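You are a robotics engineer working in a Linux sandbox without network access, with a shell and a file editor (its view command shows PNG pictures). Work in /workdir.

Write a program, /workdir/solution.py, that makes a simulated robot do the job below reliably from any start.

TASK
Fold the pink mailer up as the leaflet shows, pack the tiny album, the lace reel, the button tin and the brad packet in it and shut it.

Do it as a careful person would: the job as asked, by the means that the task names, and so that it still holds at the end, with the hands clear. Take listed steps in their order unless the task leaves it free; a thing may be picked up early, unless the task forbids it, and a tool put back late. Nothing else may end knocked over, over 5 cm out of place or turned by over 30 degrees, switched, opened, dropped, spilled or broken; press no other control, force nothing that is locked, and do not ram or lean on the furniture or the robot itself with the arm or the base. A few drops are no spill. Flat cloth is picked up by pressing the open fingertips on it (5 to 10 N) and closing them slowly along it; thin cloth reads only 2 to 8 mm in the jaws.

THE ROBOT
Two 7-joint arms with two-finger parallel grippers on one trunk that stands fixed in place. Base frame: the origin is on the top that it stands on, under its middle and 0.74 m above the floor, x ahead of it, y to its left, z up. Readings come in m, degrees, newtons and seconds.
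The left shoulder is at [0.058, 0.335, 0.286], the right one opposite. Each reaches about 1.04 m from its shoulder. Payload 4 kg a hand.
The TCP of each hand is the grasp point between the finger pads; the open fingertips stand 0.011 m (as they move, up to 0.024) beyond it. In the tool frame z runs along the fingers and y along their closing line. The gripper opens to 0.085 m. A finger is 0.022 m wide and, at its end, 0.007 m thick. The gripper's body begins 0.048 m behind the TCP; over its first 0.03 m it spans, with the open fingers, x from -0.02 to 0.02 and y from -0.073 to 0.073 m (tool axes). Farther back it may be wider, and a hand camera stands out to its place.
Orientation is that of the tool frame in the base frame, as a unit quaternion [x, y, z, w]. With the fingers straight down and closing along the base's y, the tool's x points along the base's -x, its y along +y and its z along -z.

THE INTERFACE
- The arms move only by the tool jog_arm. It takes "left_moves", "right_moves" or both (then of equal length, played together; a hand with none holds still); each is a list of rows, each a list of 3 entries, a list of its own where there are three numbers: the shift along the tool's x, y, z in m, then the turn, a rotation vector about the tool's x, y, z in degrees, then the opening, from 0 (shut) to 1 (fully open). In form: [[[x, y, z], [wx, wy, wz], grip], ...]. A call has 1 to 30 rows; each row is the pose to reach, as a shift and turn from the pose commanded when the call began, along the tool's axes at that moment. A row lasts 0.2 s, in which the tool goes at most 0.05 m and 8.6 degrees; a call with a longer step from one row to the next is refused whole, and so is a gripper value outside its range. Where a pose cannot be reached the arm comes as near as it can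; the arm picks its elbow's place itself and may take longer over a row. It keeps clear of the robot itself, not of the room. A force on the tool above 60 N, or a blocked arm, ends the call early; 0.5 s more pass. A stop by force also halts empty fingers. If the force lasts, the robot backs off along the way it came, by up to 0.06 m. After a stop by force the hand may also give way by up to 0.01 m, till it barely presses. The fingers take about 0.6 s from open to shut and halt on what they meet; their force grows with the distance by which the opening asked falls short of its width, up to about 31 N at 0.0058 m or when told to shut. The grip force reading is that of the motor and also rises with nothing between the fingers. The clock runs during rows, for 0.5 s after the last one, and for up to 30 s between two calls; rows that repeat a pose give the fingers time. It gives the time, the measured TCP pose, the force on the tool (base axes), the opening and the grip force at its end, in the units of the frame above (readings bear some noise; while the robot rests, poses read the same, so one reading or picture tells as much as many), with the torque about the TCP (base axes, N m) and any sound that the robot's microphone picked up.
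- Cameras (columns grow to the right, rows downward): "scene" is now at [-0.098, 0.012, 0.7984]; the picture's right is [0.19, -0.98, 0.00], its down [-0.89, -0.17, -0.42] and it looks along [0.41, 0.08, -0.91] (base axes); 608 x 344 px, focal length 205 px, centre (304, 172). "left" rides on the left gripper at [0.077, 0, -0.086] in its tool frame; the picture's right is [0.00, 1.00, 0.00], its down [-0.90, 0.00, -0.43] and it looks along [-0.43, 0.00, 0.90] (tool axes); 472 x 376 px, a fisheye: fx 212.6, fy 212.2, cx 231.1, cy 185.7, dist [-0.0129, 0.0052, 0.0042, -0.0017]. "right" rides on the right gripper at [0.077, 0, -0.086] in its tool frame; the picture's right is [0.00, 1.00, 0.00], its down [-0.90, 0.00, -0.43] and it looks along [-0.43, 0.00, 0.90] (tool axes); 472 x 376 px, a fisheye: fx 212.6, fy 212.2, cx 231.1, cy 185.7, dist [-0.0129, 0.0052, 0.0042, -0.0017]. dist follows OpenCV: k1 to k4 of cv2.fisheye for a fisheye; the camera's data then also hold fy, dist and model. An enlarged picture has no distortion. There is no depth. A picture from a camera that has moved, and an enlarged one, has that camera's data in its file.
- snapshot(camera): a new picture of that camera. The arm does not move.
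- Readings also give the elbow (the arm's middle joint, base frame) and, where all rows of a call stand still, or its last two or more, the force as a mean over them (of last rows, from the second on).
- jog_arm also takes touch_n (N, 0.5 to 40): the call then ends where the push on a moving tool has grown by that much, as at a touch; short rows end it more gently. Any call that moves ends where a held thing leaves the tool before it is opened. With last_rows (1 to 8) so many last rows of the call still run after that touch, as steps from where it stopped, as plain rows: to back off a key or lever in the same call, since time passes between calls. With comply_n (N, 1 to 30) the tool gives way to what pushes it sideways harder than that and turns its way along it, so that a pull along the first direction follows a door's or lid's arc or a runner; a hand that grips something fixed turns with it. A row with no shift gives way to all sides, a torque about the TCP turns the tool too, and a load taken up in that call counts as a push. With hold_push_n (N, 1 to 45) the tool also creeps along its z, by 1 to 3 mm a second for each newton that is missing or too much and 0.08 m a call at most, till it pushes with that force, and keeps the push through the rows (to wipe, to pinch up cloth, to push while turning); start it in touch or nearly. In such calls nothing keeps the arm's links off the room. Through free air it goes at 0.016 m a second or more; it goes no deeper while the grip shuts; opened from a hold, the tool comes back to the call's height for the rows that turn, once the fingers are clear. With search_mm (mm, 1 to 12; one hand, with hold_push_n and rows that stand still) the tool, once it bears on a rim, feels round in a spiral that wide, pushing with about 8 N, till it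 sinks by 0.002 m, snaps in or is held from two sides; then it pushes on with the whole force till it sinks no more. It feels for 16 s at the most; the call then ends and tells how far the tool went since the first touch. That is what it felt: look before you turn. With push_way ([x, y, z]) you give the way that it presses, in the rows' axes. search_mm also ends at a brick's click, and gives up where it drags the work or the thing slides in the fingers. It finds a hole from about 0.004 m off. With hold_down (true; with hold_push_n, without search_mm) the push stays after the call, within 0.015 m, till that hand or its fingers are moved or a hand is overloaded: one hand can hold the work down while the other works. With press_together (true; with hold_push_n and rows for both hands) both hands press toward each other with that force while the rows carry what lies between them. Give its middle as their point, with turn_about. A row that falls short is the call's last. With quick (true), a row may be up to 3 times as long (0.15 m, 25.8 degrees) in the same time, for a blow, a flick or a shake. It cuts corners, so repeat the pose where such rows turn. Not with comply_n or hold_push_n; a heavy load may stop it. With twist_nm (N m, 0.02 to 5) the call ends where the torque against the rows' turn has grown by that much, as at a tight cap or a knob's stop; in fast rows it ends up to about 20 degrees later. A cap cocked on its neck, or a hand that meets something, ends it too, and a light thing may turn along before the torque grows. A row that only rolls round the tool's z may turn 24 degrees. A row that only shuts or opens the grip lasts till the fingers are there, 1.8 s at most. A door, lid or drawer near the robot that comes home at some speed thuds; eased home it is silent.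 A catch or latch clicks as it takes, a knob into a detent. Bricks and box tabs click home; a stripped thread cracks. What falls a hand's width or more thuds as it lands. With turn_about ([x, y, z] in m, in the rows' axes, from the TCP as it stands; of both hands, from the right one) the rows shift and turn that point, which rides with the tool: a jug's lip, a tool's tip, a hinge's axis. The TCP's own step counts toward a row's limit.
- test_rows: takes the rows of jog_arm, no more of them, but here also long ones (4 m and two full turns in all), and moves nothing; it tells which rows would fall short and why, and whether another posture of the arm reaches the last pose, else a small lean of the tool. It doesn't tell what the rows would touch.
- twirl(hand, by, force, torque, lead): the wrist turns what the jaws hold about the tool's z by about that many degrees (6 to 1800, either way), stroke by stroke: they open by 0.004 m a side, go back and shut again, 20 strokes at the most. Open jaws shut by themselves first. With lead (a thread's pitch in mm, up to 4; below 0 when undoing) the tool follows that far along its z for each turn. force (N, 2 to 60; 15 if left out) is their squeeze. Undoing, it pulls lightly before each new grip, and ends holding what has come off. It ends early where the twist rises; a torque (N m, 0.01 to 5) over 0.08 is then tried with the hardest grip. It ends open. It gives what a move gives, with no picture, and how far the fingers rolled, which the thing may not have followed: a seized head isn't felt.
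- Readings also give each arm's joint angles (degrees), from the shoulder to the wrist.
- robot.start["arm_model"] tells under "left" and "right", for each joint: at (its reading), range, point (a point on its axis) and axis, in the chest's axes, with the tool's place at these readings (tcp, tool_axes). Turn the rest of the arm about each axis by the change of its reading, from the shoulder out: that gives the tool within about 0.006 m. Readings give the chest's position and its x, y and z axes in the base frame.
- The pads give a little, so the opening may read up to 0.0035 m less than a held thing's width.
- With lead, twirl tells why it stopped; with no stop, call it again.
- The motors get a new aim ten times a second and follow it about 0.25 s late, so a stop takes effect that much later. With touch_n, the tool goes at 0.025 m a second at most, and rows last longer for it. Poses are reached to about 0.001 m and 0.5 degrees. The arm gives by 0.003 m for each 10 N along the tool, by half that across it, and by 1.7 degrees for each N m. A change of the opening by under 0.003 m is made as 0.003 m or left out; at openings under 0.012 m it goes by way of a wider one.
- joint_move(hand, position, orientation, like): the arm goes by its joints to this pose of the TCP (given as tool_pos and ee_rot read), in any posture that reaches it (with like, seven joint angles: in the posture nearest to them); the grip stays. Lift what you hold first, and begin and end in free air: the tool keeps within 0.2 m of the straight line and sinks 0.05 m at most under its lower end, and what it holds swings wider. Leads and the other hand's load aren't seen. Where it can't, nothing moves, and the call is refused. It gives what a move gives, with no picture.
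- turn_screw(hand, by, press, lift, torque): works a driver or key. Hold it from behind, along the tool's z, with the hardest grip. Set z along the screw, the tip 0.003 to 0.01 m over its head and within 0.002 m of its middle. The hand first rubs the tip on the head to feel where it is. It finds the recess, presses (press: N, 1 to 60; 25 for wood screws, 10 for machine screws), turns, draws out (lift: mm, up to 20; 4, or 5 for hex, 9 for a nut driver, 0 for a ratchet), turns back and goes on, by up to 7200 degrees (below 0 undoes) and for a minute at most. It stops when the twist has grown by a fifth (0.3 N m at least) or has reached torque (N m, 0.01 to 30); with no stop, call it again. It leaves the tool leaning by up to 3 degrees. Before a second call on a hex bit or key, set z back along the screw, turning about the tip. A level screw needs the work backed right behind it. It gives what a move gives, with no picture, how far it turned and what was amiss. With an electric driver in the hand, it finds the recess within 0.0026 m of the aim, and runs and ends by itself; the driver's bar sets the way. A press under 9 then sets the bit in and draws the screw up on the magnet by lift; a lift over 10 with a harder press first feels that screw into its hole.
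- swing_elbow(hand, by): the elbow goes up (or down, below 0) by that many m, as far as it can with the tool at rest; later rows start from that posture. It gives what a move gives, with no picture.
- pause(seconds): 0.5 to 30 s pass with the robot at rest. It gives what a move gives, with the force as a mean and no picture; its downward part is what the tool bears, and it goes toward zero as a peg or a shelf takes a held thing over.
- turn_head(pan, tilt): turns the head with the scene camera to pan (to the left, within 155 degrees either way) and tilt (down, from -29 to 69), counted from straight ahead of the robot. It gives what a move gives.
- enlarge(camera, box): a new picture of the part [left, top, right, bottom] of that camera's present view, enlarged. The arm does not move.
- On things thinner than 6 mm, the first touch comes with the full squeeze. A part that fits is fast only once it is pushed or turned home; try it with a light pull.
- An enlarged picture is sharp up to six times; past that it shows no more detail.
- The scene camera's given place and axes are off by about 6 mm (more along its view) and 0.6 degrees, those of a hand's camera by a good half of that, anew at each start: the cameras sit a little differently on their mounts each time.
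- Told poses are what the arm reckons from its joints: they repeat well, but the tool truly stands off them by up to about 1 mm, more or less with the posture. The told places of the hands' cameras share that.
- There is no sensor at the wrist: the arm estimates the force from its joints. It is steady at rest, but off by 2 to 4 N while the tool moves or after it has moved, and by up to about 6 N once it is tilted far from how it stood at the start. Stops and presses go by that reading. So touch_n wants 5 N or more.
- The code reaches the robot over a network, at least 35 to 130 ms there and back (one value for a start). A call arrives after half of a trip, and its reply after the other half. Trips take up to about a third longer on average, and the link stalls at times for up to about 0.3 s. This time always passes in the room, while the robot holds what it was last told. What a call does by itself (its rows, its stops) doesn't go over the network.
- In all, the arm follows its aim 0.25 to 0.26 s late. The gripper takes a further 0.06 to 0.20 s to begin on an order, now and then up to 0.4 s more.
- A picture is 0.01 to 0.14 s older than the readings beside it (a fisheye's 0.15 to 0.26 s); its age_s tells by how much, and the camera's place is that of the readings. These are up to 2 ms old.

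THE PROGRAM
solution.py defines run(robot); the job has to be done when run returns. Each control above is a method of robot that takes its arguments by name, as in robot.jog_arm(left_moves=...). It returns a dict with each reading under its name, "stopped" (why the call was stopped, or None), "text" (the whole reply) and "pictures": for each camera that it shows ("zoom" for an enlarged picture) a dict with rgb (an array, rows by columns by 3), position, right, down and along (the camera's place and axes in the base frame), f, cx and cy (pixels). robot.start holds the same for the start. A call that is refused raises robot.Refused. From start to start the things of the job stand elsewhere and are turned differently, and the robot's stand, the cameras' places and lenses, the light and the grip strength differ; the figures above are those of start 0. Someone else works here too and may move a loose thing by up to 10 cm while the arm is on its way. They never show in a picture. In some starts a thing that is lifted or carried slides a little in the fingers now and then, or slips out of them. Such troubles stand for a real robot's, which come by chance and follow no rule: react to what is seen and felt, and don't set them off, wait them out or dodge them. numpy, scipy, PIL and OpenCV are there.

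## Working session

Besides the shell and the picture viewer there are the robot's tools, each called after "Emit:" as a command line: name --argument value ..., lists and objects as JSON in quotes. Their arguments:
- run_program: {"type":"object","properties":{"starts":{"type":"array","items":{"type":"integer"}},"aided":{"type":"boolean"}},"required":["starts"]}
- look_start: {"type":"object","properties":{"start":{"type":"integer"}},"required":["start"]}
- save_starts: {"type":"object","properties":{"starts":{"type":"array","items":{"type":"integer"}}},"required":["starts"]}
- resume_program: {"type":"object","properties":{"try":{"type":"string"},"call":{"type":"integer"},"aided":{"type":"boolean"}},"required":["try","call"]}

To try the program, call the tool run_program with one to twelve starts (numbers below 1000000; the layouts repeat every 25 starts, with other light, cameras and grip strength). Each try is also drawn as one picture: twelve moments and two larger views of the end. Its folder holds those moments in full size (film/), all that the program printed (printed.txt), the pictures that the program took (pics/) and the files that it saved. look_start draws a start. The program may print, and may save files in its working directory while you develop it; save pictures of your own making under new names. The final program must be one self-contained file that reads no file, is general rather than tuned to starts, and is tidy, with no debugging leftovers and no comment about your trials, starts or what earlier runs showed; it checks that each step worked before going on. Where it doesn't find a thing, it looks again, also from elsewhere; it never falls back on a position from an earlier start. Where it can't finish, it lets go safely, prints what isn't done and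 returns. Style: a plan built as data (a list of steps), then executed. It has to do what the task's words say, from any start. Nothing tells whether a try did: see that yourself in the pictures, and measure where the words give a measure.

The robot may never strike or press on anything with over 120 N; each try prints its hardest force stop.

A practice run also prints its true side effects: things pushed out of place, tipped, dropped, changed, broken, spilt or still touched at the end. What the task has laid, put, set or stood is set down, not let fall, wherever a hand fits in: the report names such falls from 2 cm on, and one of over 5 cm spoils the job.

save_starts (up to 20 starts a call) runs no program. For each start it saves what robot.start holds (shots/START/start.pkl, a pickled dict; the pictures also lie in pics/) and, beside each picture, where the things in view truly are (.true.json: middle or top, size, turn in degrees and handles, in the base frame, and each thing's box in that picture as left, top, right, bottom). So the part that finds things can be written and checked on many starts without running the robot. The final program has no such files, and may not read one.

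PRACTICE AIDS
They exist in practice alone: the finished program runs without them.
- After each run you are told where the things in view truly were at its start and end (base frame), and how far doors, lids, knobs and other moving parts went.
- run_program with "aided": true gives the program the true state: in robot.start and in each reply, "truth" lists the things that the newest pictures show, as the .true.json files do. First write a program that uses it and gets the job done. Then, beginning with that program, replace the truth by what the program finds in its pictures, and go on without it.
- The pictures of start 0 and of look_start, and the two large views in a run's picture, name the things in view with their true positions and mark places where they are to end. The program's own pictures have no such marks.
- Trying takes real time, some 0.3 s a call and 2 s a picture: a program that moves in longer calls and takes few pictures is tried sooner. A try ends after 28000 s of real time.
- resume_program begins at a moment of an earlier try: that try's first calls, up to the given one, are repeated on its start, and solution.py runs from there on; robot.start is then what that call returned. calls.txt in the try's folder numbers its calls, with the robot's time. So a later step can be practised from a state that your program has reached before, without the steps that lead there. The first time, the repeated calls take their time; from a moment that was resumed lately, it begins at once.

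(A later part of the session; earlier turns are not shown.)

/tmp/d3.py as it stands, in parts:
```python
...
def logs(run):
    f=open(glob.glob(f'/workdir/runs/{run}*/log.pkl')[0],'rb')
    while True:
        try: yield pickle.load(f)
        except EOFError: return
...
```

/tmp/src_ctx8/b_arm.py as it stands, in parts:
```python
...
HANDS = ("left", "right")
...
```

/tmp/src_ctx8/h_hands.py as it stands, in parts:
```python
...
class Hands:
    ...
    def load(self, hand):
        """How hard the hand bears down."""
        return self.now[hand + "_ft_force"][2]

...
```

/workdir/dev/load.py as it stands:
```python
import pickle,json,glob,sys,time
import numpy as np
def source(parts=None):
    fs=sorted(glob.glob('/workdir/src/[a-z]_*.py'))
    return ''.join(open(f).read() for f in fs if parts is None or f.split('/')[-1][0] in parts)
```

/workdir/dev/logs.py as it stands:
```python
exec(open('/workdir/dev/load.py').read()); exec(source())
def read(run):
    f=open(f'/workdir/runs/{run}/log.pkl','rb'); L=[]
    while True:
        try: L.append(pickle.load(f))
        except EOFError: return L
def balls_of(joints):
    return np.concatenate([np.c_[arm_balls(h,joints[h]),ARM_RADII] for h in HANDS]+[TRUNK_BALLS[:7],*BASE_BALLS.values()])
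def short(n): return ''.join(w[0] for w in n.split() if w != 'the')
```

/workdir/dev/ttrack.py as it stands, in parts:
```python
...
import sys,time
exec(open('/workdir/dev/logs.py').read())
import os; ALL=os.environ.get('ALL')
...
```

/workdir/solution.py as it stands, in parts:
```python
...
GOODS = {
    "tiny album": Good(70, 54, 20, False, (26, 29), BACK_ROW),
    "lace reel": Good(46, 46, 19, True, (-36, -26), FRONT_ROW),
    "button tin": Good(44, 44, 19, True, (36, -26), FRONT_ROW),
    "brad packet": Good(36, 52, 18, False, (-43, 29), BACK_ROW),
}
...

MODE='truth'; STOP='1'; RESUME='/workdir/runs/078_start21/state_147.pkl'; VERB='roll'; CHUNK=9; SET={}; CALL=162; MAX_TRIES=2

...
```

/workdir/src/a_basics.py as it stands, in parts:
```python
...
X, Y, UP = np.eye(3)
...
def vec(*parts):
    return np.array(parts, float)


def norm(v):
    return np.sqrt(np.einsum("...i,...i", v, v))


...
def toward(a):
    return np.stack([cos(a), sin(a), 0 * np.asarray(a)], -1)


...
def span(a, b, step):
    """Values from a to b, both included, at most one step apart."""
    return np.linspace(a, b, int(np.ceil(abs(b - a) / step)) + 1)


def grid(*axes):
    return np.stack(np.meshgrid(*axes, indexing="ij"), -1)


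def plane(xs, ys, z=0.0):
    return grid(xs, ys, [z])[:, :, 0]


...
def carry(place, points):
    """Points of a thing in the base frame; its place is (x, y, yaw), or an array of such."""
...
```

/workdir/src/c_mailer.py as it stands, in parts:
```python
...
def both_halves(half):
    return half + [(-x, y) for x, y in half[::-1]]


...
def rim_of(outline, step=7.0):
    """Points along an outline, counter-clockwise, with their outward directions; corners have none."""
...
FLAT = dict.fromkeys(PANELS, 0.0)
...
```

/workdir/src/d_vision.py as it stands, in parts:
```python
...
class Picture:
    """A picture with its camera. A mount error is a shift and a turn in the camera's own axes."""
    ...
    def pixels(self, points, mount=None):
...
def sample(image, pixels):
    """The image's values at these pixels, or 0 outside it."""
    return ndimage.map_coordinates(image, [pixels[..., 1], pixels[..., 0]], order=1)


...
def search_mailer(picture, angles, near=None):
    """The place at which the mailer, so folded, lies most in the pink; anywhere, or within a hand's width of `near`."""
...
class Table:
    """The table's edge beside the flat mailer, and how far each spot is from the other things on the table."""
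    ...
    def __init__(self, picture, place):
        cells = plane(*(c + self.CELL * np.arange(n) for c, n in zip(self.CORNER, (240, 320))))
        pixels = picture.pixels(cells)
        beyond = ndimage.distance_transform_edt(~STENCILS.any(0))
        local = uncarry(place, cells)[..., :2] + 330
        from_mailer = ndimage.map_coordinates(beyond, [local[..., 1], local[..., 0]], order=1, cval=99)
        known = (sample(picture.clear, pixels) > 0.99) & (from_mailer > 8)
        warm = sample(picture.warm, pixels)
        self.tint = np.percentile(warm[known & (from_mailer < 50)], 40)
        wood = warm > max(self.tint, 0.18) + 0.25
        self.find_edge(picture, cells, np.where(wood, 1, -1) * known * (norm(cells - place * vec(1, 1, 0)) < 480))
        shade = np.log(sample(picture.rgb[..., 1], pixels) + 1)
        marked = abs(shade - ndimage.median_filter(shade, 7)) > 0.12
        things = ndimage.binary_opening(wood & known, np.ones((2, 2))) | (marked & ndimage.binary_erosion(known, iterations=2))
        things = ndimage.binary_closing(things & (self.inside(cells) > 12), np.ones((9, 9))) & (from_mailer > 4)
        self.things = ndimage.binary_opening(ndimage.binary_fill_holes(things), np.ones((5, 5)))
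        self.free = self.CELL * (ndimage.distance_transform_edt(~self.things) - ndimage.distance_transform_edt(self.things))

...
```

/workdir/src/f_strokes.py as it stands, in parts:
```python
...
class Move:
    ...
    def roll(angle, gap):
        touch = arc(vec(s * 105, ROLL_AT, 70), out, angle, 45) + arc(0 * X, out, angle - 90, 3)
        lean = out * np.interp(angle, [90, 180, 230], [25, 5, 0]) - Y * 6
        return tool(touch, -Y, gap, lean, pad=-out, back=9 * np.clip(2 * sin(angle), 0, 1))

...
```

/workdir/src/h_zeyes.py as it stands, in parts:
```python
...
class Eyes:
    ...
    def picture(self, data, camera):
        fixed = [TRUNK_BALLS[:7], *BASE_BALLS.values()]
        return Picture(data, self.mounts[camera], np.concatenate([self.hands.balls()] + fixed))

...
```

View /workdir/pics/s2.png

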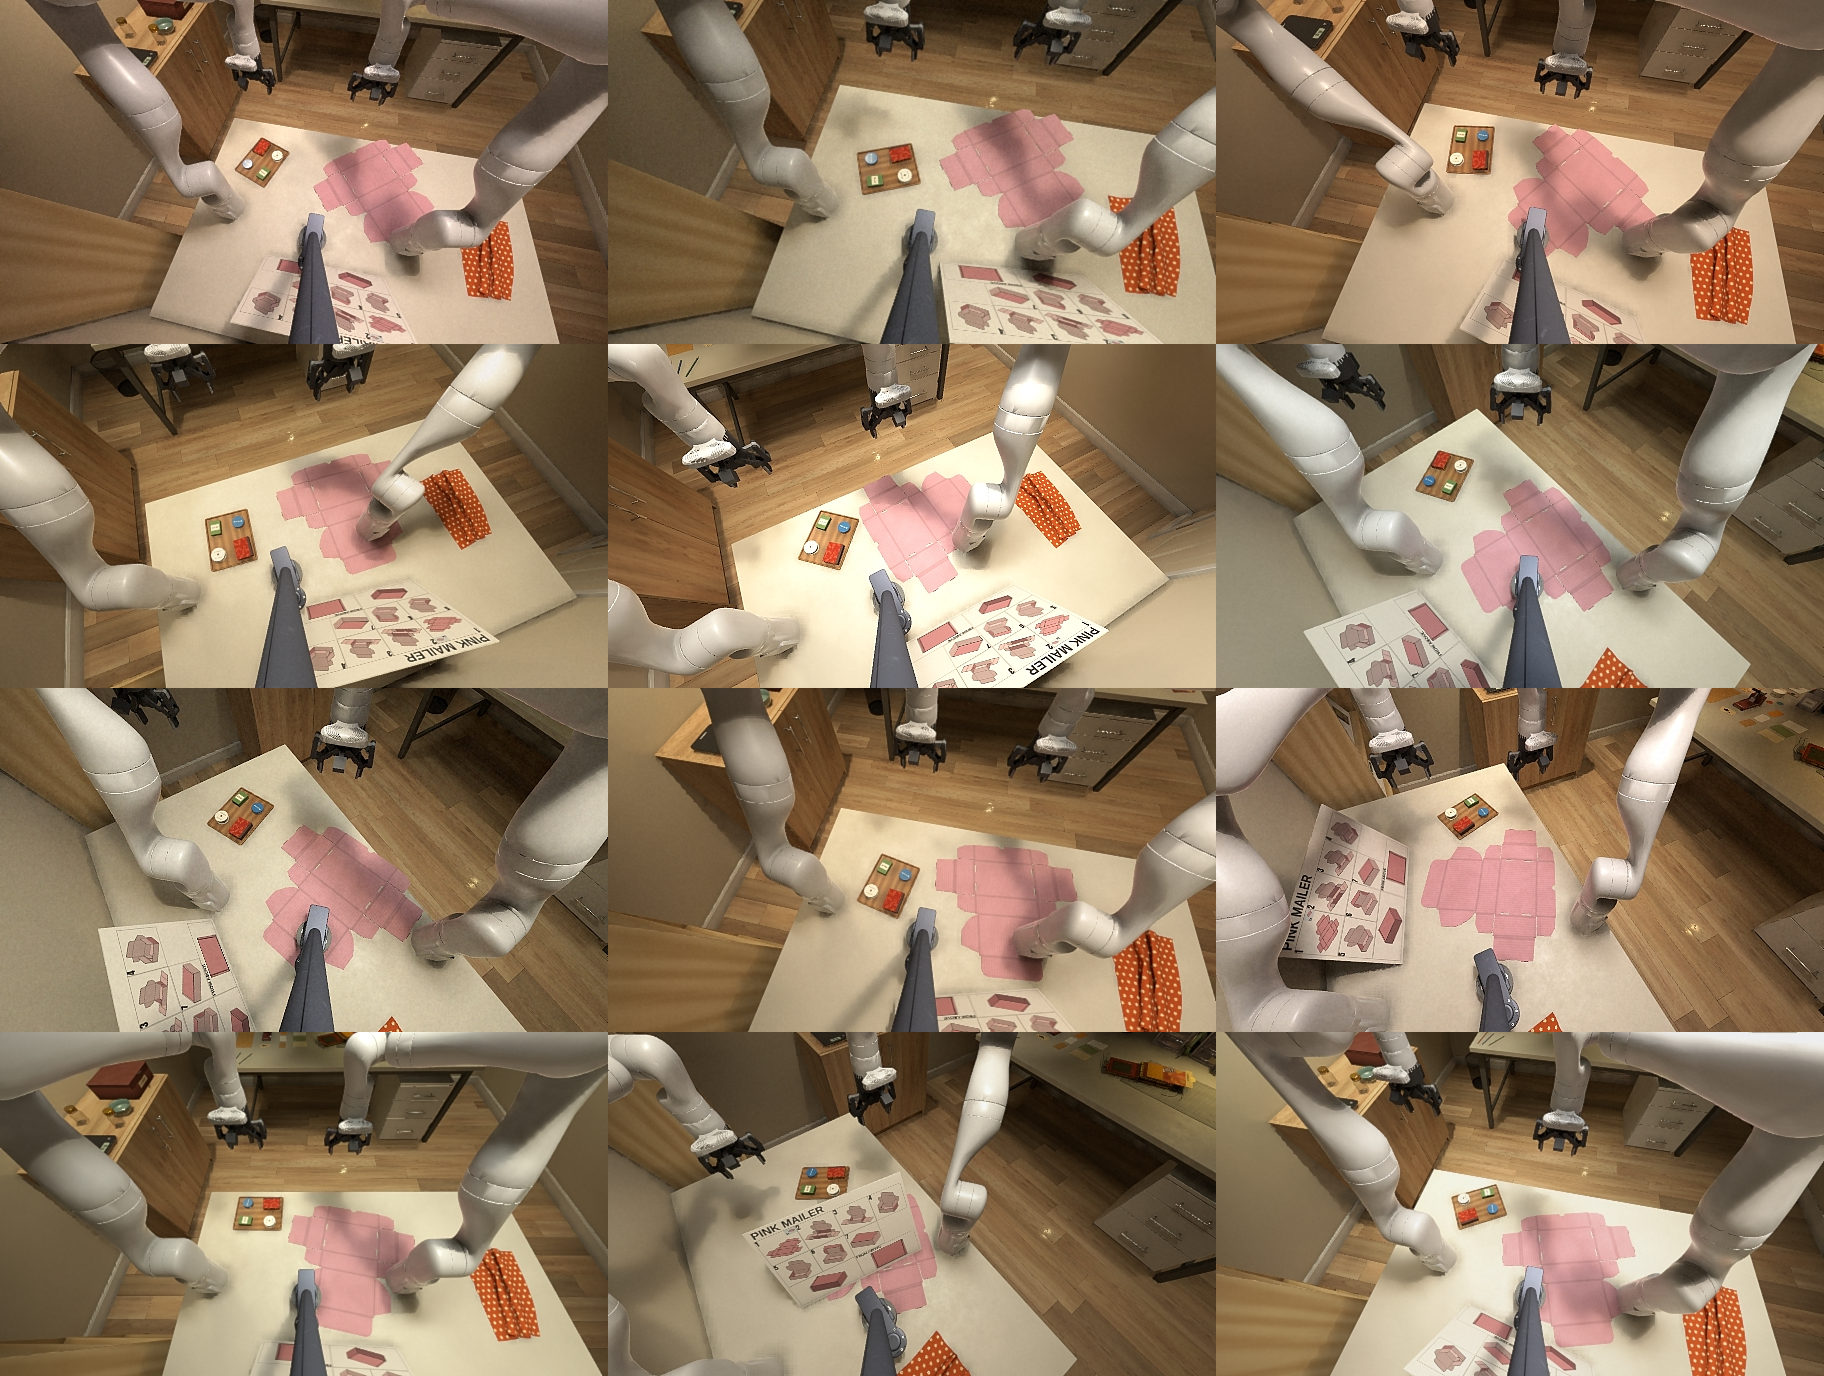

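```bash
cd /workdir; cat > /tmp/v3.py <<'E'
exec(open('/workdir/dev/logs.py').read())
rows=[]
for run in ('078_start20','078_start13','078_start1','078_start21','077_start3'):
    e=[e for e in read(run) if e['kind']=='goods'][0]; s=e['shots'][-1]; p=Picture(s['data'],s['mount'],balls_of(s['joints']))
    white=np.median(p.rgb[:,:60].reshape(-1,3),0) if run!='078_start13' else np.median(p.rgb[:,100:130].reshape(-1,3),0)
    row=[]
    for k,g in GOODS.items():
        sp=e['seen'][k]; pts=carry(sp['place'],plane(span(-50,50,.5),span(-50,50,.5),4+g.height)); px=p.pixels(pts)
        im=np.stack([sample(p.rgb[...,c],px) for c in range(3)],-1); L=np.log(im/white)
        print(run[4:],short(k),np.median(L[70:130,70:130].reshape(-1,3),0).round(2),end=' ')
        im=np.ascontiguousarray(np.uint8(np.clip(im[...,::-1],0,255)))
        cv2.rectangle(im,(100-int(g.length),100-int(g.width)),(100+int(g.length),100+int(g.width)),(255,255,0),1); row.append(im)
    print(white.round()); rows.append(np.vstack(row))
cv2.imwrite('/workdir/pics/s.png',np.hstack(rows))
E
python3 /tmp/v3.py
```

```text
start20 ta [-0.22 -1.28 -1.56] start20 lr [0.14 0.16 0.19] start20 bt [-0.19 -0.08  0.09] start20 bp [0.04 0.05 0.01] [206. 188. 159.]
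start13 ta [-0.22 -1.3  -1.59] start13 lr [0.05 0.05 0.07] start13 bt [-0.78 -0.42 -0.08] start13 bp [ 0.02  0.02 -0.03] [198. 177. 142.]
start1 ta [-0.15 -1.23 -1.56] start1 lr [0.23 0.24 0.17] start1 bt [-1.09 -0.49 -0.13] start1 bp [0.23 0.22 0.09] [152. 148. 135.]
start21 ta [-0.18 -1.23 -1.5 ] start21 lr [0.11 0.11 0.12] start21 bt [-1.   -0.47 -0.07] start21 bp [0.06 0.06 0.01] [191. 182. 151.]
start3 ta [-0.13 -1.18 -1.46] start3 lr [0.23 0.24 0.26] start3 bt [-0.08  0.04  0.21] start3 bp [0.07 0.08 0.02] [183. 169. 139.]/tmp/v3.py:9: RuntimeWarning: divide by zero encountered in log
  im=np.stack([sample(p.rgb[...,c],px) for c in range(3)],-1); L=np.log(im/white)
```

View /workdir/pics/s.png

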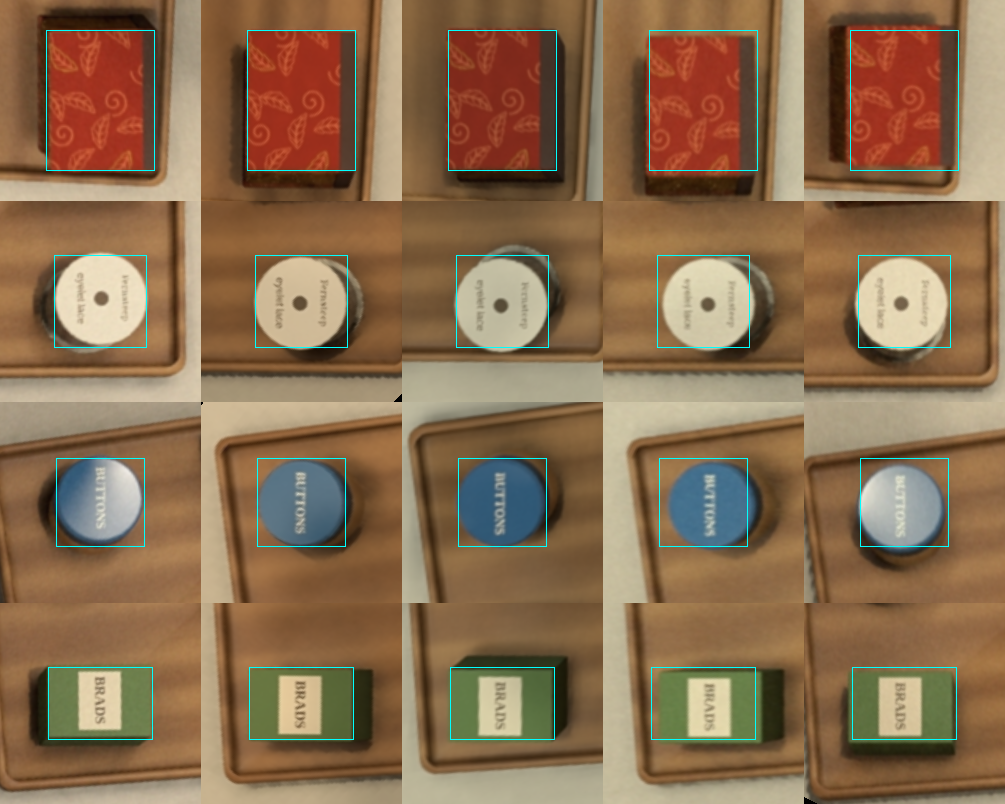

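```bash
cd /workdir; cat > src/e_goods.py <<'E'
# ---------------------------------------------------------------- the goods

GRIP_HEIGHT, CARRY_HEIGHT, PLATTER = 9.0, 82.0, 4.0


@dataclass
class Good:
    """Its size across the grip, along it and up; its slot in the mailer; and the grips (camera side, lean) that fit there.

    `tint` tells from log colours, relative to the table's, how much a pixel is like it. That colour reaches `depth` down
    its sides and leaves out a `spine` along one edge.
    """
    width: float
    length: float
    height: float
    round: bool
    slot: tuple
    grips: tuple
    tint: callable
    depth: float = 0.0
    spine: float = 0.0

    def distance(self, points):
        """How far points of its own frame lie outside it, seen from above."""
        if self.round:
            return norm(points[..., :2]) - self.width / 2
        beyond = abs(points[..., :2]) - vec(self.width, self.length) / 2
        return norm(np.maximum(beyond, 0)) + np.minimum(beyond.max(-1), 0)

    def rim(self):
        """Points round its coloured part, with their outward directions."""
        if self.round:
            out = toward(np.arange(0, 360, 9))
            return out * self.width / 2, out
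        points, out = rim_of(np.array(both_halves([(self.width, self.spine - self.length), (self.width, self.length - self.spine)])) / 2, 5)
        return points[norm(out) > 0], out[norm(out) > 0]


@dataclass
class Spot:
    """Where a good lies: its place, the height of what it lies on, and whether that is the mailer's floor."""
    place: np.ndarray
    floor: float
    packed: bool = False


BACK_ROW, FRONT_ROW = ((-1, 14), (-1, 30)), ((-1, 6), (1, 10))
GOODS = {
    "tiny album": Good(70, 54, 20, False, (26, 29), BACK_ROW, lambda r, g, b: np.clip((r - g - 0.55) / 0.35, 0, 1), spine=7),
    "brad packet": Good(36, 52, 18, False, (-43, 29), BACK_ROW, lambda r, g, b: np.clip((g - np.maximum(r, b - 0.05)) / 0.2, 0, 1), 18),
    "button tin": Good(44, 44, 19, True, (36, -26), FRONT_ROW, lambda r, g, b: np.clip((b - r - 0.08) / 0.2, 0, 1) * (g > r), 3),
    "lace reel": Good(46, 46, 19, True, (-36, -26), FRONT_ROW, lambda r, g, b: np.minimum(np.minimum(r, g), b) / 0.2),
}


def likeness(picture, good, table):
    return good.tint(*cv2.split(np.log(picture.rgb / table.white).astype(np.float32)))


def spot_good(picture, good, table, taken):
    """The few places on the table, clear of those that are taken, where a patch of a good's size and colour stands out."""
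    cells = plane(span(-100, 850, 4), span(-700, 700, 4), PLATTER + good.height)
    pixels = picture.pixels(cells)
    like, clear = sample(likeness(picture, good, table), pixels), sample(picture.clear, pixels) > 0.5
    inside = ndimage.gaussian_filter(like, 2.5)
    ring = np.round(toward(np.arange(0, 360, 22.5))[:, :2] * (np.hypot(good.width, good.length * (not good.round)) / 2 + 7) / 4)
    steps = np.sort([np.clip(inside - np.roll(like, shift, (0, 1)), -1, 1) for shift in ring.astype(int)], 0)
    score = ndimage.gaussian_filter(steps[2:10].mean(0), 1) * clear * (table.inside(cells) > 0)
    found = list(taken)
    for _ in range(3):
        for place in found:
            score[norm((cells - place)[..., :2]) < 32] = -1
        found.append(cells.reshape(-1, 3)[score.argmax()] * vec(1, 1, 0))
    return found[len(taken):]


def fit_good(picture, good, table, spot, reach, hidden=None):
    """Fits a good's outline within reach of a spot; returns the new Spot, or None if the outline isn't there.

    `hidden` tells for points of the base frame whether the mailer hides them.
    """
    like, (rim, out) = likeness(picture, good, table), good.rim()
    top = UP * (spot.floor + good.height)

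    def contrast(places, widths):
        points, normals = carry(places, rim + top), carry(places * UP, out)
        points = points - UP * good.depth * (np.sum(normals * (picture.eye - points), -1, keepdims=True) > 0)
        steps = [sample(like, picture.pixels(points - normals * d)) - sample(like, picture.pixels(points + normals * d)) for d in widths]
        shown = sample(picture.clear, picture.pixels(points)) > 0.5
        if hidden:
            shown &= ~hidden(points[len(points) // 2])
        return np.sum(np.clip(steps, -1, 1).mean(0) * shown, -1) / np.maximum(shown.sum(-1), 0.4 * len(rim))

    place = spot.place
    for reach, step, swing, widths in ((reach, 4, 90, (3, 7)), (4, 1.5, 8, (1.5, 4)), (1.5, 0.5, 2, (1, 2.5))):
        yaws = [0] if good.round else span(-swing, swing, 2.5 * step)
        places = place + grid(span(-reach, reach, step), span(-reach, reach, step), yaws).reshape(-1, 3)
        place = places[contrast(places, widths).argmax()]
    if contrast(place[None], (2.5, 4))[0] < 0.55:
        return None
    if good.spine:
        strips = plane(span(-25, 25, 2), vec(-1, 1) * good.length / 2) + top
        pixels = picture.pixels(carry(place, strips))
        drab = np.median(sample(picture.warm + np.log(picture.rgb[..., 0]), pixels), 0)
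        place = place + toward(place[2] + 90) * good.spine / 2 * np.sign(drab[0] - drab[1])
    return Spot(place, spot.floor, spot.packed)


E
python3 - <<'E'
p='/workdir/src/d_vision.py'; s=open(p).read()
s=s.replace('''        self.tint = np.percentile(warm[known & (from_mailer < 50)], 40)
        wood = warm > max(self.tint, 0.18) + 0.25
''','''        near = known & (from_mailer < 50)
        self.woody = max(np.percentile(warm[near], 40), 0.18) + 0.25
        wood = warm > self.woody
        self.white = np.median([sample(plane, pixels[near & ~wood]) for plane in cv2.split(picture.rgb)], 1)
''').replace("sample(plane, pixels[near & ~wood]) for plane in","sample(channel, pixels[near & ~wood]) for channel in")
open(p,'w').write(s)
E
cat > dev/tgoods.py <<'E'
import sys,time,pickle,glob,json
exec(open('/workdir/dev/logs.py').read())
# coarse search on the 25 start pictures
for st in range(25):
    S=pickle.load(open(f'/workdir/shots/{st}/start.pkl','rb')); d=S['pictures']['scene']
    p=Picture(d,np.zeros(6),balls_of({h:np.array(S[h+'_joint angles']) for h in HANDS}))
    T=json.load(open(glob.glob(f'/workdir/shots/{st}/**/*scene.true.json',recursive=True)[0])); T={t['name']:t for t in (T if isinstance(T,list) else T['things'])}
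    try: table=Table(p,search_mailer(p,FLAT))
    except GiveUp as g: print(st,g); continue
    taken=[]; out=[]
    for k,g in GOODS.items():
        c=spot_good(p,g,table,taken)
        if k not in T: out.append('?'); continue
        e=[norm(x[:2]-1000*np.array(T[k]['centre'][:2])) for x in c]; i=int(np.argmin(e)); taken.append(c[i])
        out.append(f'{short(k)} #{i} {e[i]:.0f}')
    print(st,out)
E
python3 dev/tgoods.py
```

```text
0 ['ta #0 7', 'bp #0 14', 'bt #0 3', 'lr #0 6']
1 ['ta #0 1', 'bp #1 15', 'bt #0 7', 'lr #1 6']
2 ['ta #0 9', 'bp #0 17', 'bt #0 4', 'lr #0 5']
3 ['ta #0 12', 'bp #0 16', 'bt #0 15', 'lr #0 15']
4 ['ta #0 16', 'bp #0 18', 'bt #0 13', 'lr #1 13']
5 ['ta #0 1', 'bp #1 14', 'bt #0 4', 'lr #0 6']
6 ['ta #0 12', 'bp #1 7', 'bt #0 13', 'lr #0 9']
7 ['ta #0 6', 'bp #0 13', 'bt #0 1', 'lr #1 3']
8 ['ta #2 15', 'bp #1 7', 'bt #0 14', 'lr #0 13']
9 ['ta #0 10', 'bp #1 12', 'bt #0 12', 'lr #0 10']
10 ['ta #0 10', 'bp #0 8', 'bt #0 9', 'lr #0 8']
11 ['ta #0 15', 'bp #1 22', 'bt #0 13', 'lr #0 11']
12 ['ta #0 14', 'bp #0 3', 'bt #0 14', 'lr #1 14']
13 ['ta #0 6', 'bp #0 13', 'bt #0 2', 'lr #0 7']
14 ['ta #0 16', 'bp #0 17', 'bt #0 12', 'lr #0 13']
15 ['ta #0 11', 'bp #1 22', 'bt #0 13', 'lr #0 16']
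16 ['ta #0 4', 'bp #0 18', 'bt #0 10', 'lr #1 8']
17 ['ta #0 6', 'bp #1 14', 'bt #0 4', 'lr #1 499']
18 ['ta #0 15', 'bp #1 18', 'bt #0 13', 'lr #0 11']
19 ['ta #0 13', 'bp #1 14', 'bt #0 9', 'lr #0 7']
20 ['ta #0 1', 'bp #1 15', 'bt #0 2', 'lr #0 2']
21 ['ta #0 4', 'bp #1 15', 'bt #0 9', 'lr #0 9']
22 ['ta #0 4', 'bp #0 13', 'bt #0 3', 'lr #0 6']
23 ['ta #0 2', 'bp #1 17', 'bt #0 5', 'lr #0 5']
24 ['ta #0 8', 'bp #0 10', 'bt #0 3', 'lr #0 2']
```

```bash
cd /workdir; cat > /tmp/v4.py <<'E'
import pickle
exec(open('/workdir/dev/logs.py').read())
ims=[]
for st in (1,8,17,20):
    S=pickle.load(open(f'/workdir/shots/{st}/start.pkl','rb')); d=S['pictures']['scene']
    p=Picture(d,np.zeros(6),balls_of({h:np.array(S[h+'_joint angles']) for h in HANDS}))
    table=Table(p,search_mailer(p,FLAT)); im=cv2.resize(np.ascontiguousarray(d['rgb'][...,::-1]),None,fx=1.5,fy=1.5)
    im[cv2.resize(p.clear,None,fx=1.5,fy=1.5)<.5]//=2
    for k,g in GOODS.items():
        for i,c in enumerate(spot_good(p,g,table,[])):
            x,y=np.int32(p.pixels(c+UP*23)*1.5); cv2.putText(im,k.split()[1][0]+str(i),(x,y),0,.45,(255,0,255) if i else (0,255,255),1)
    ims.append(im)
cv2.imwrite('/workdir/pics/s.png',np.vstack([np.hstack(ims[:2]),np.hstack(ims[2:])]))
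E
python3 /tmp/v4.py
```

```text
(no output)
```

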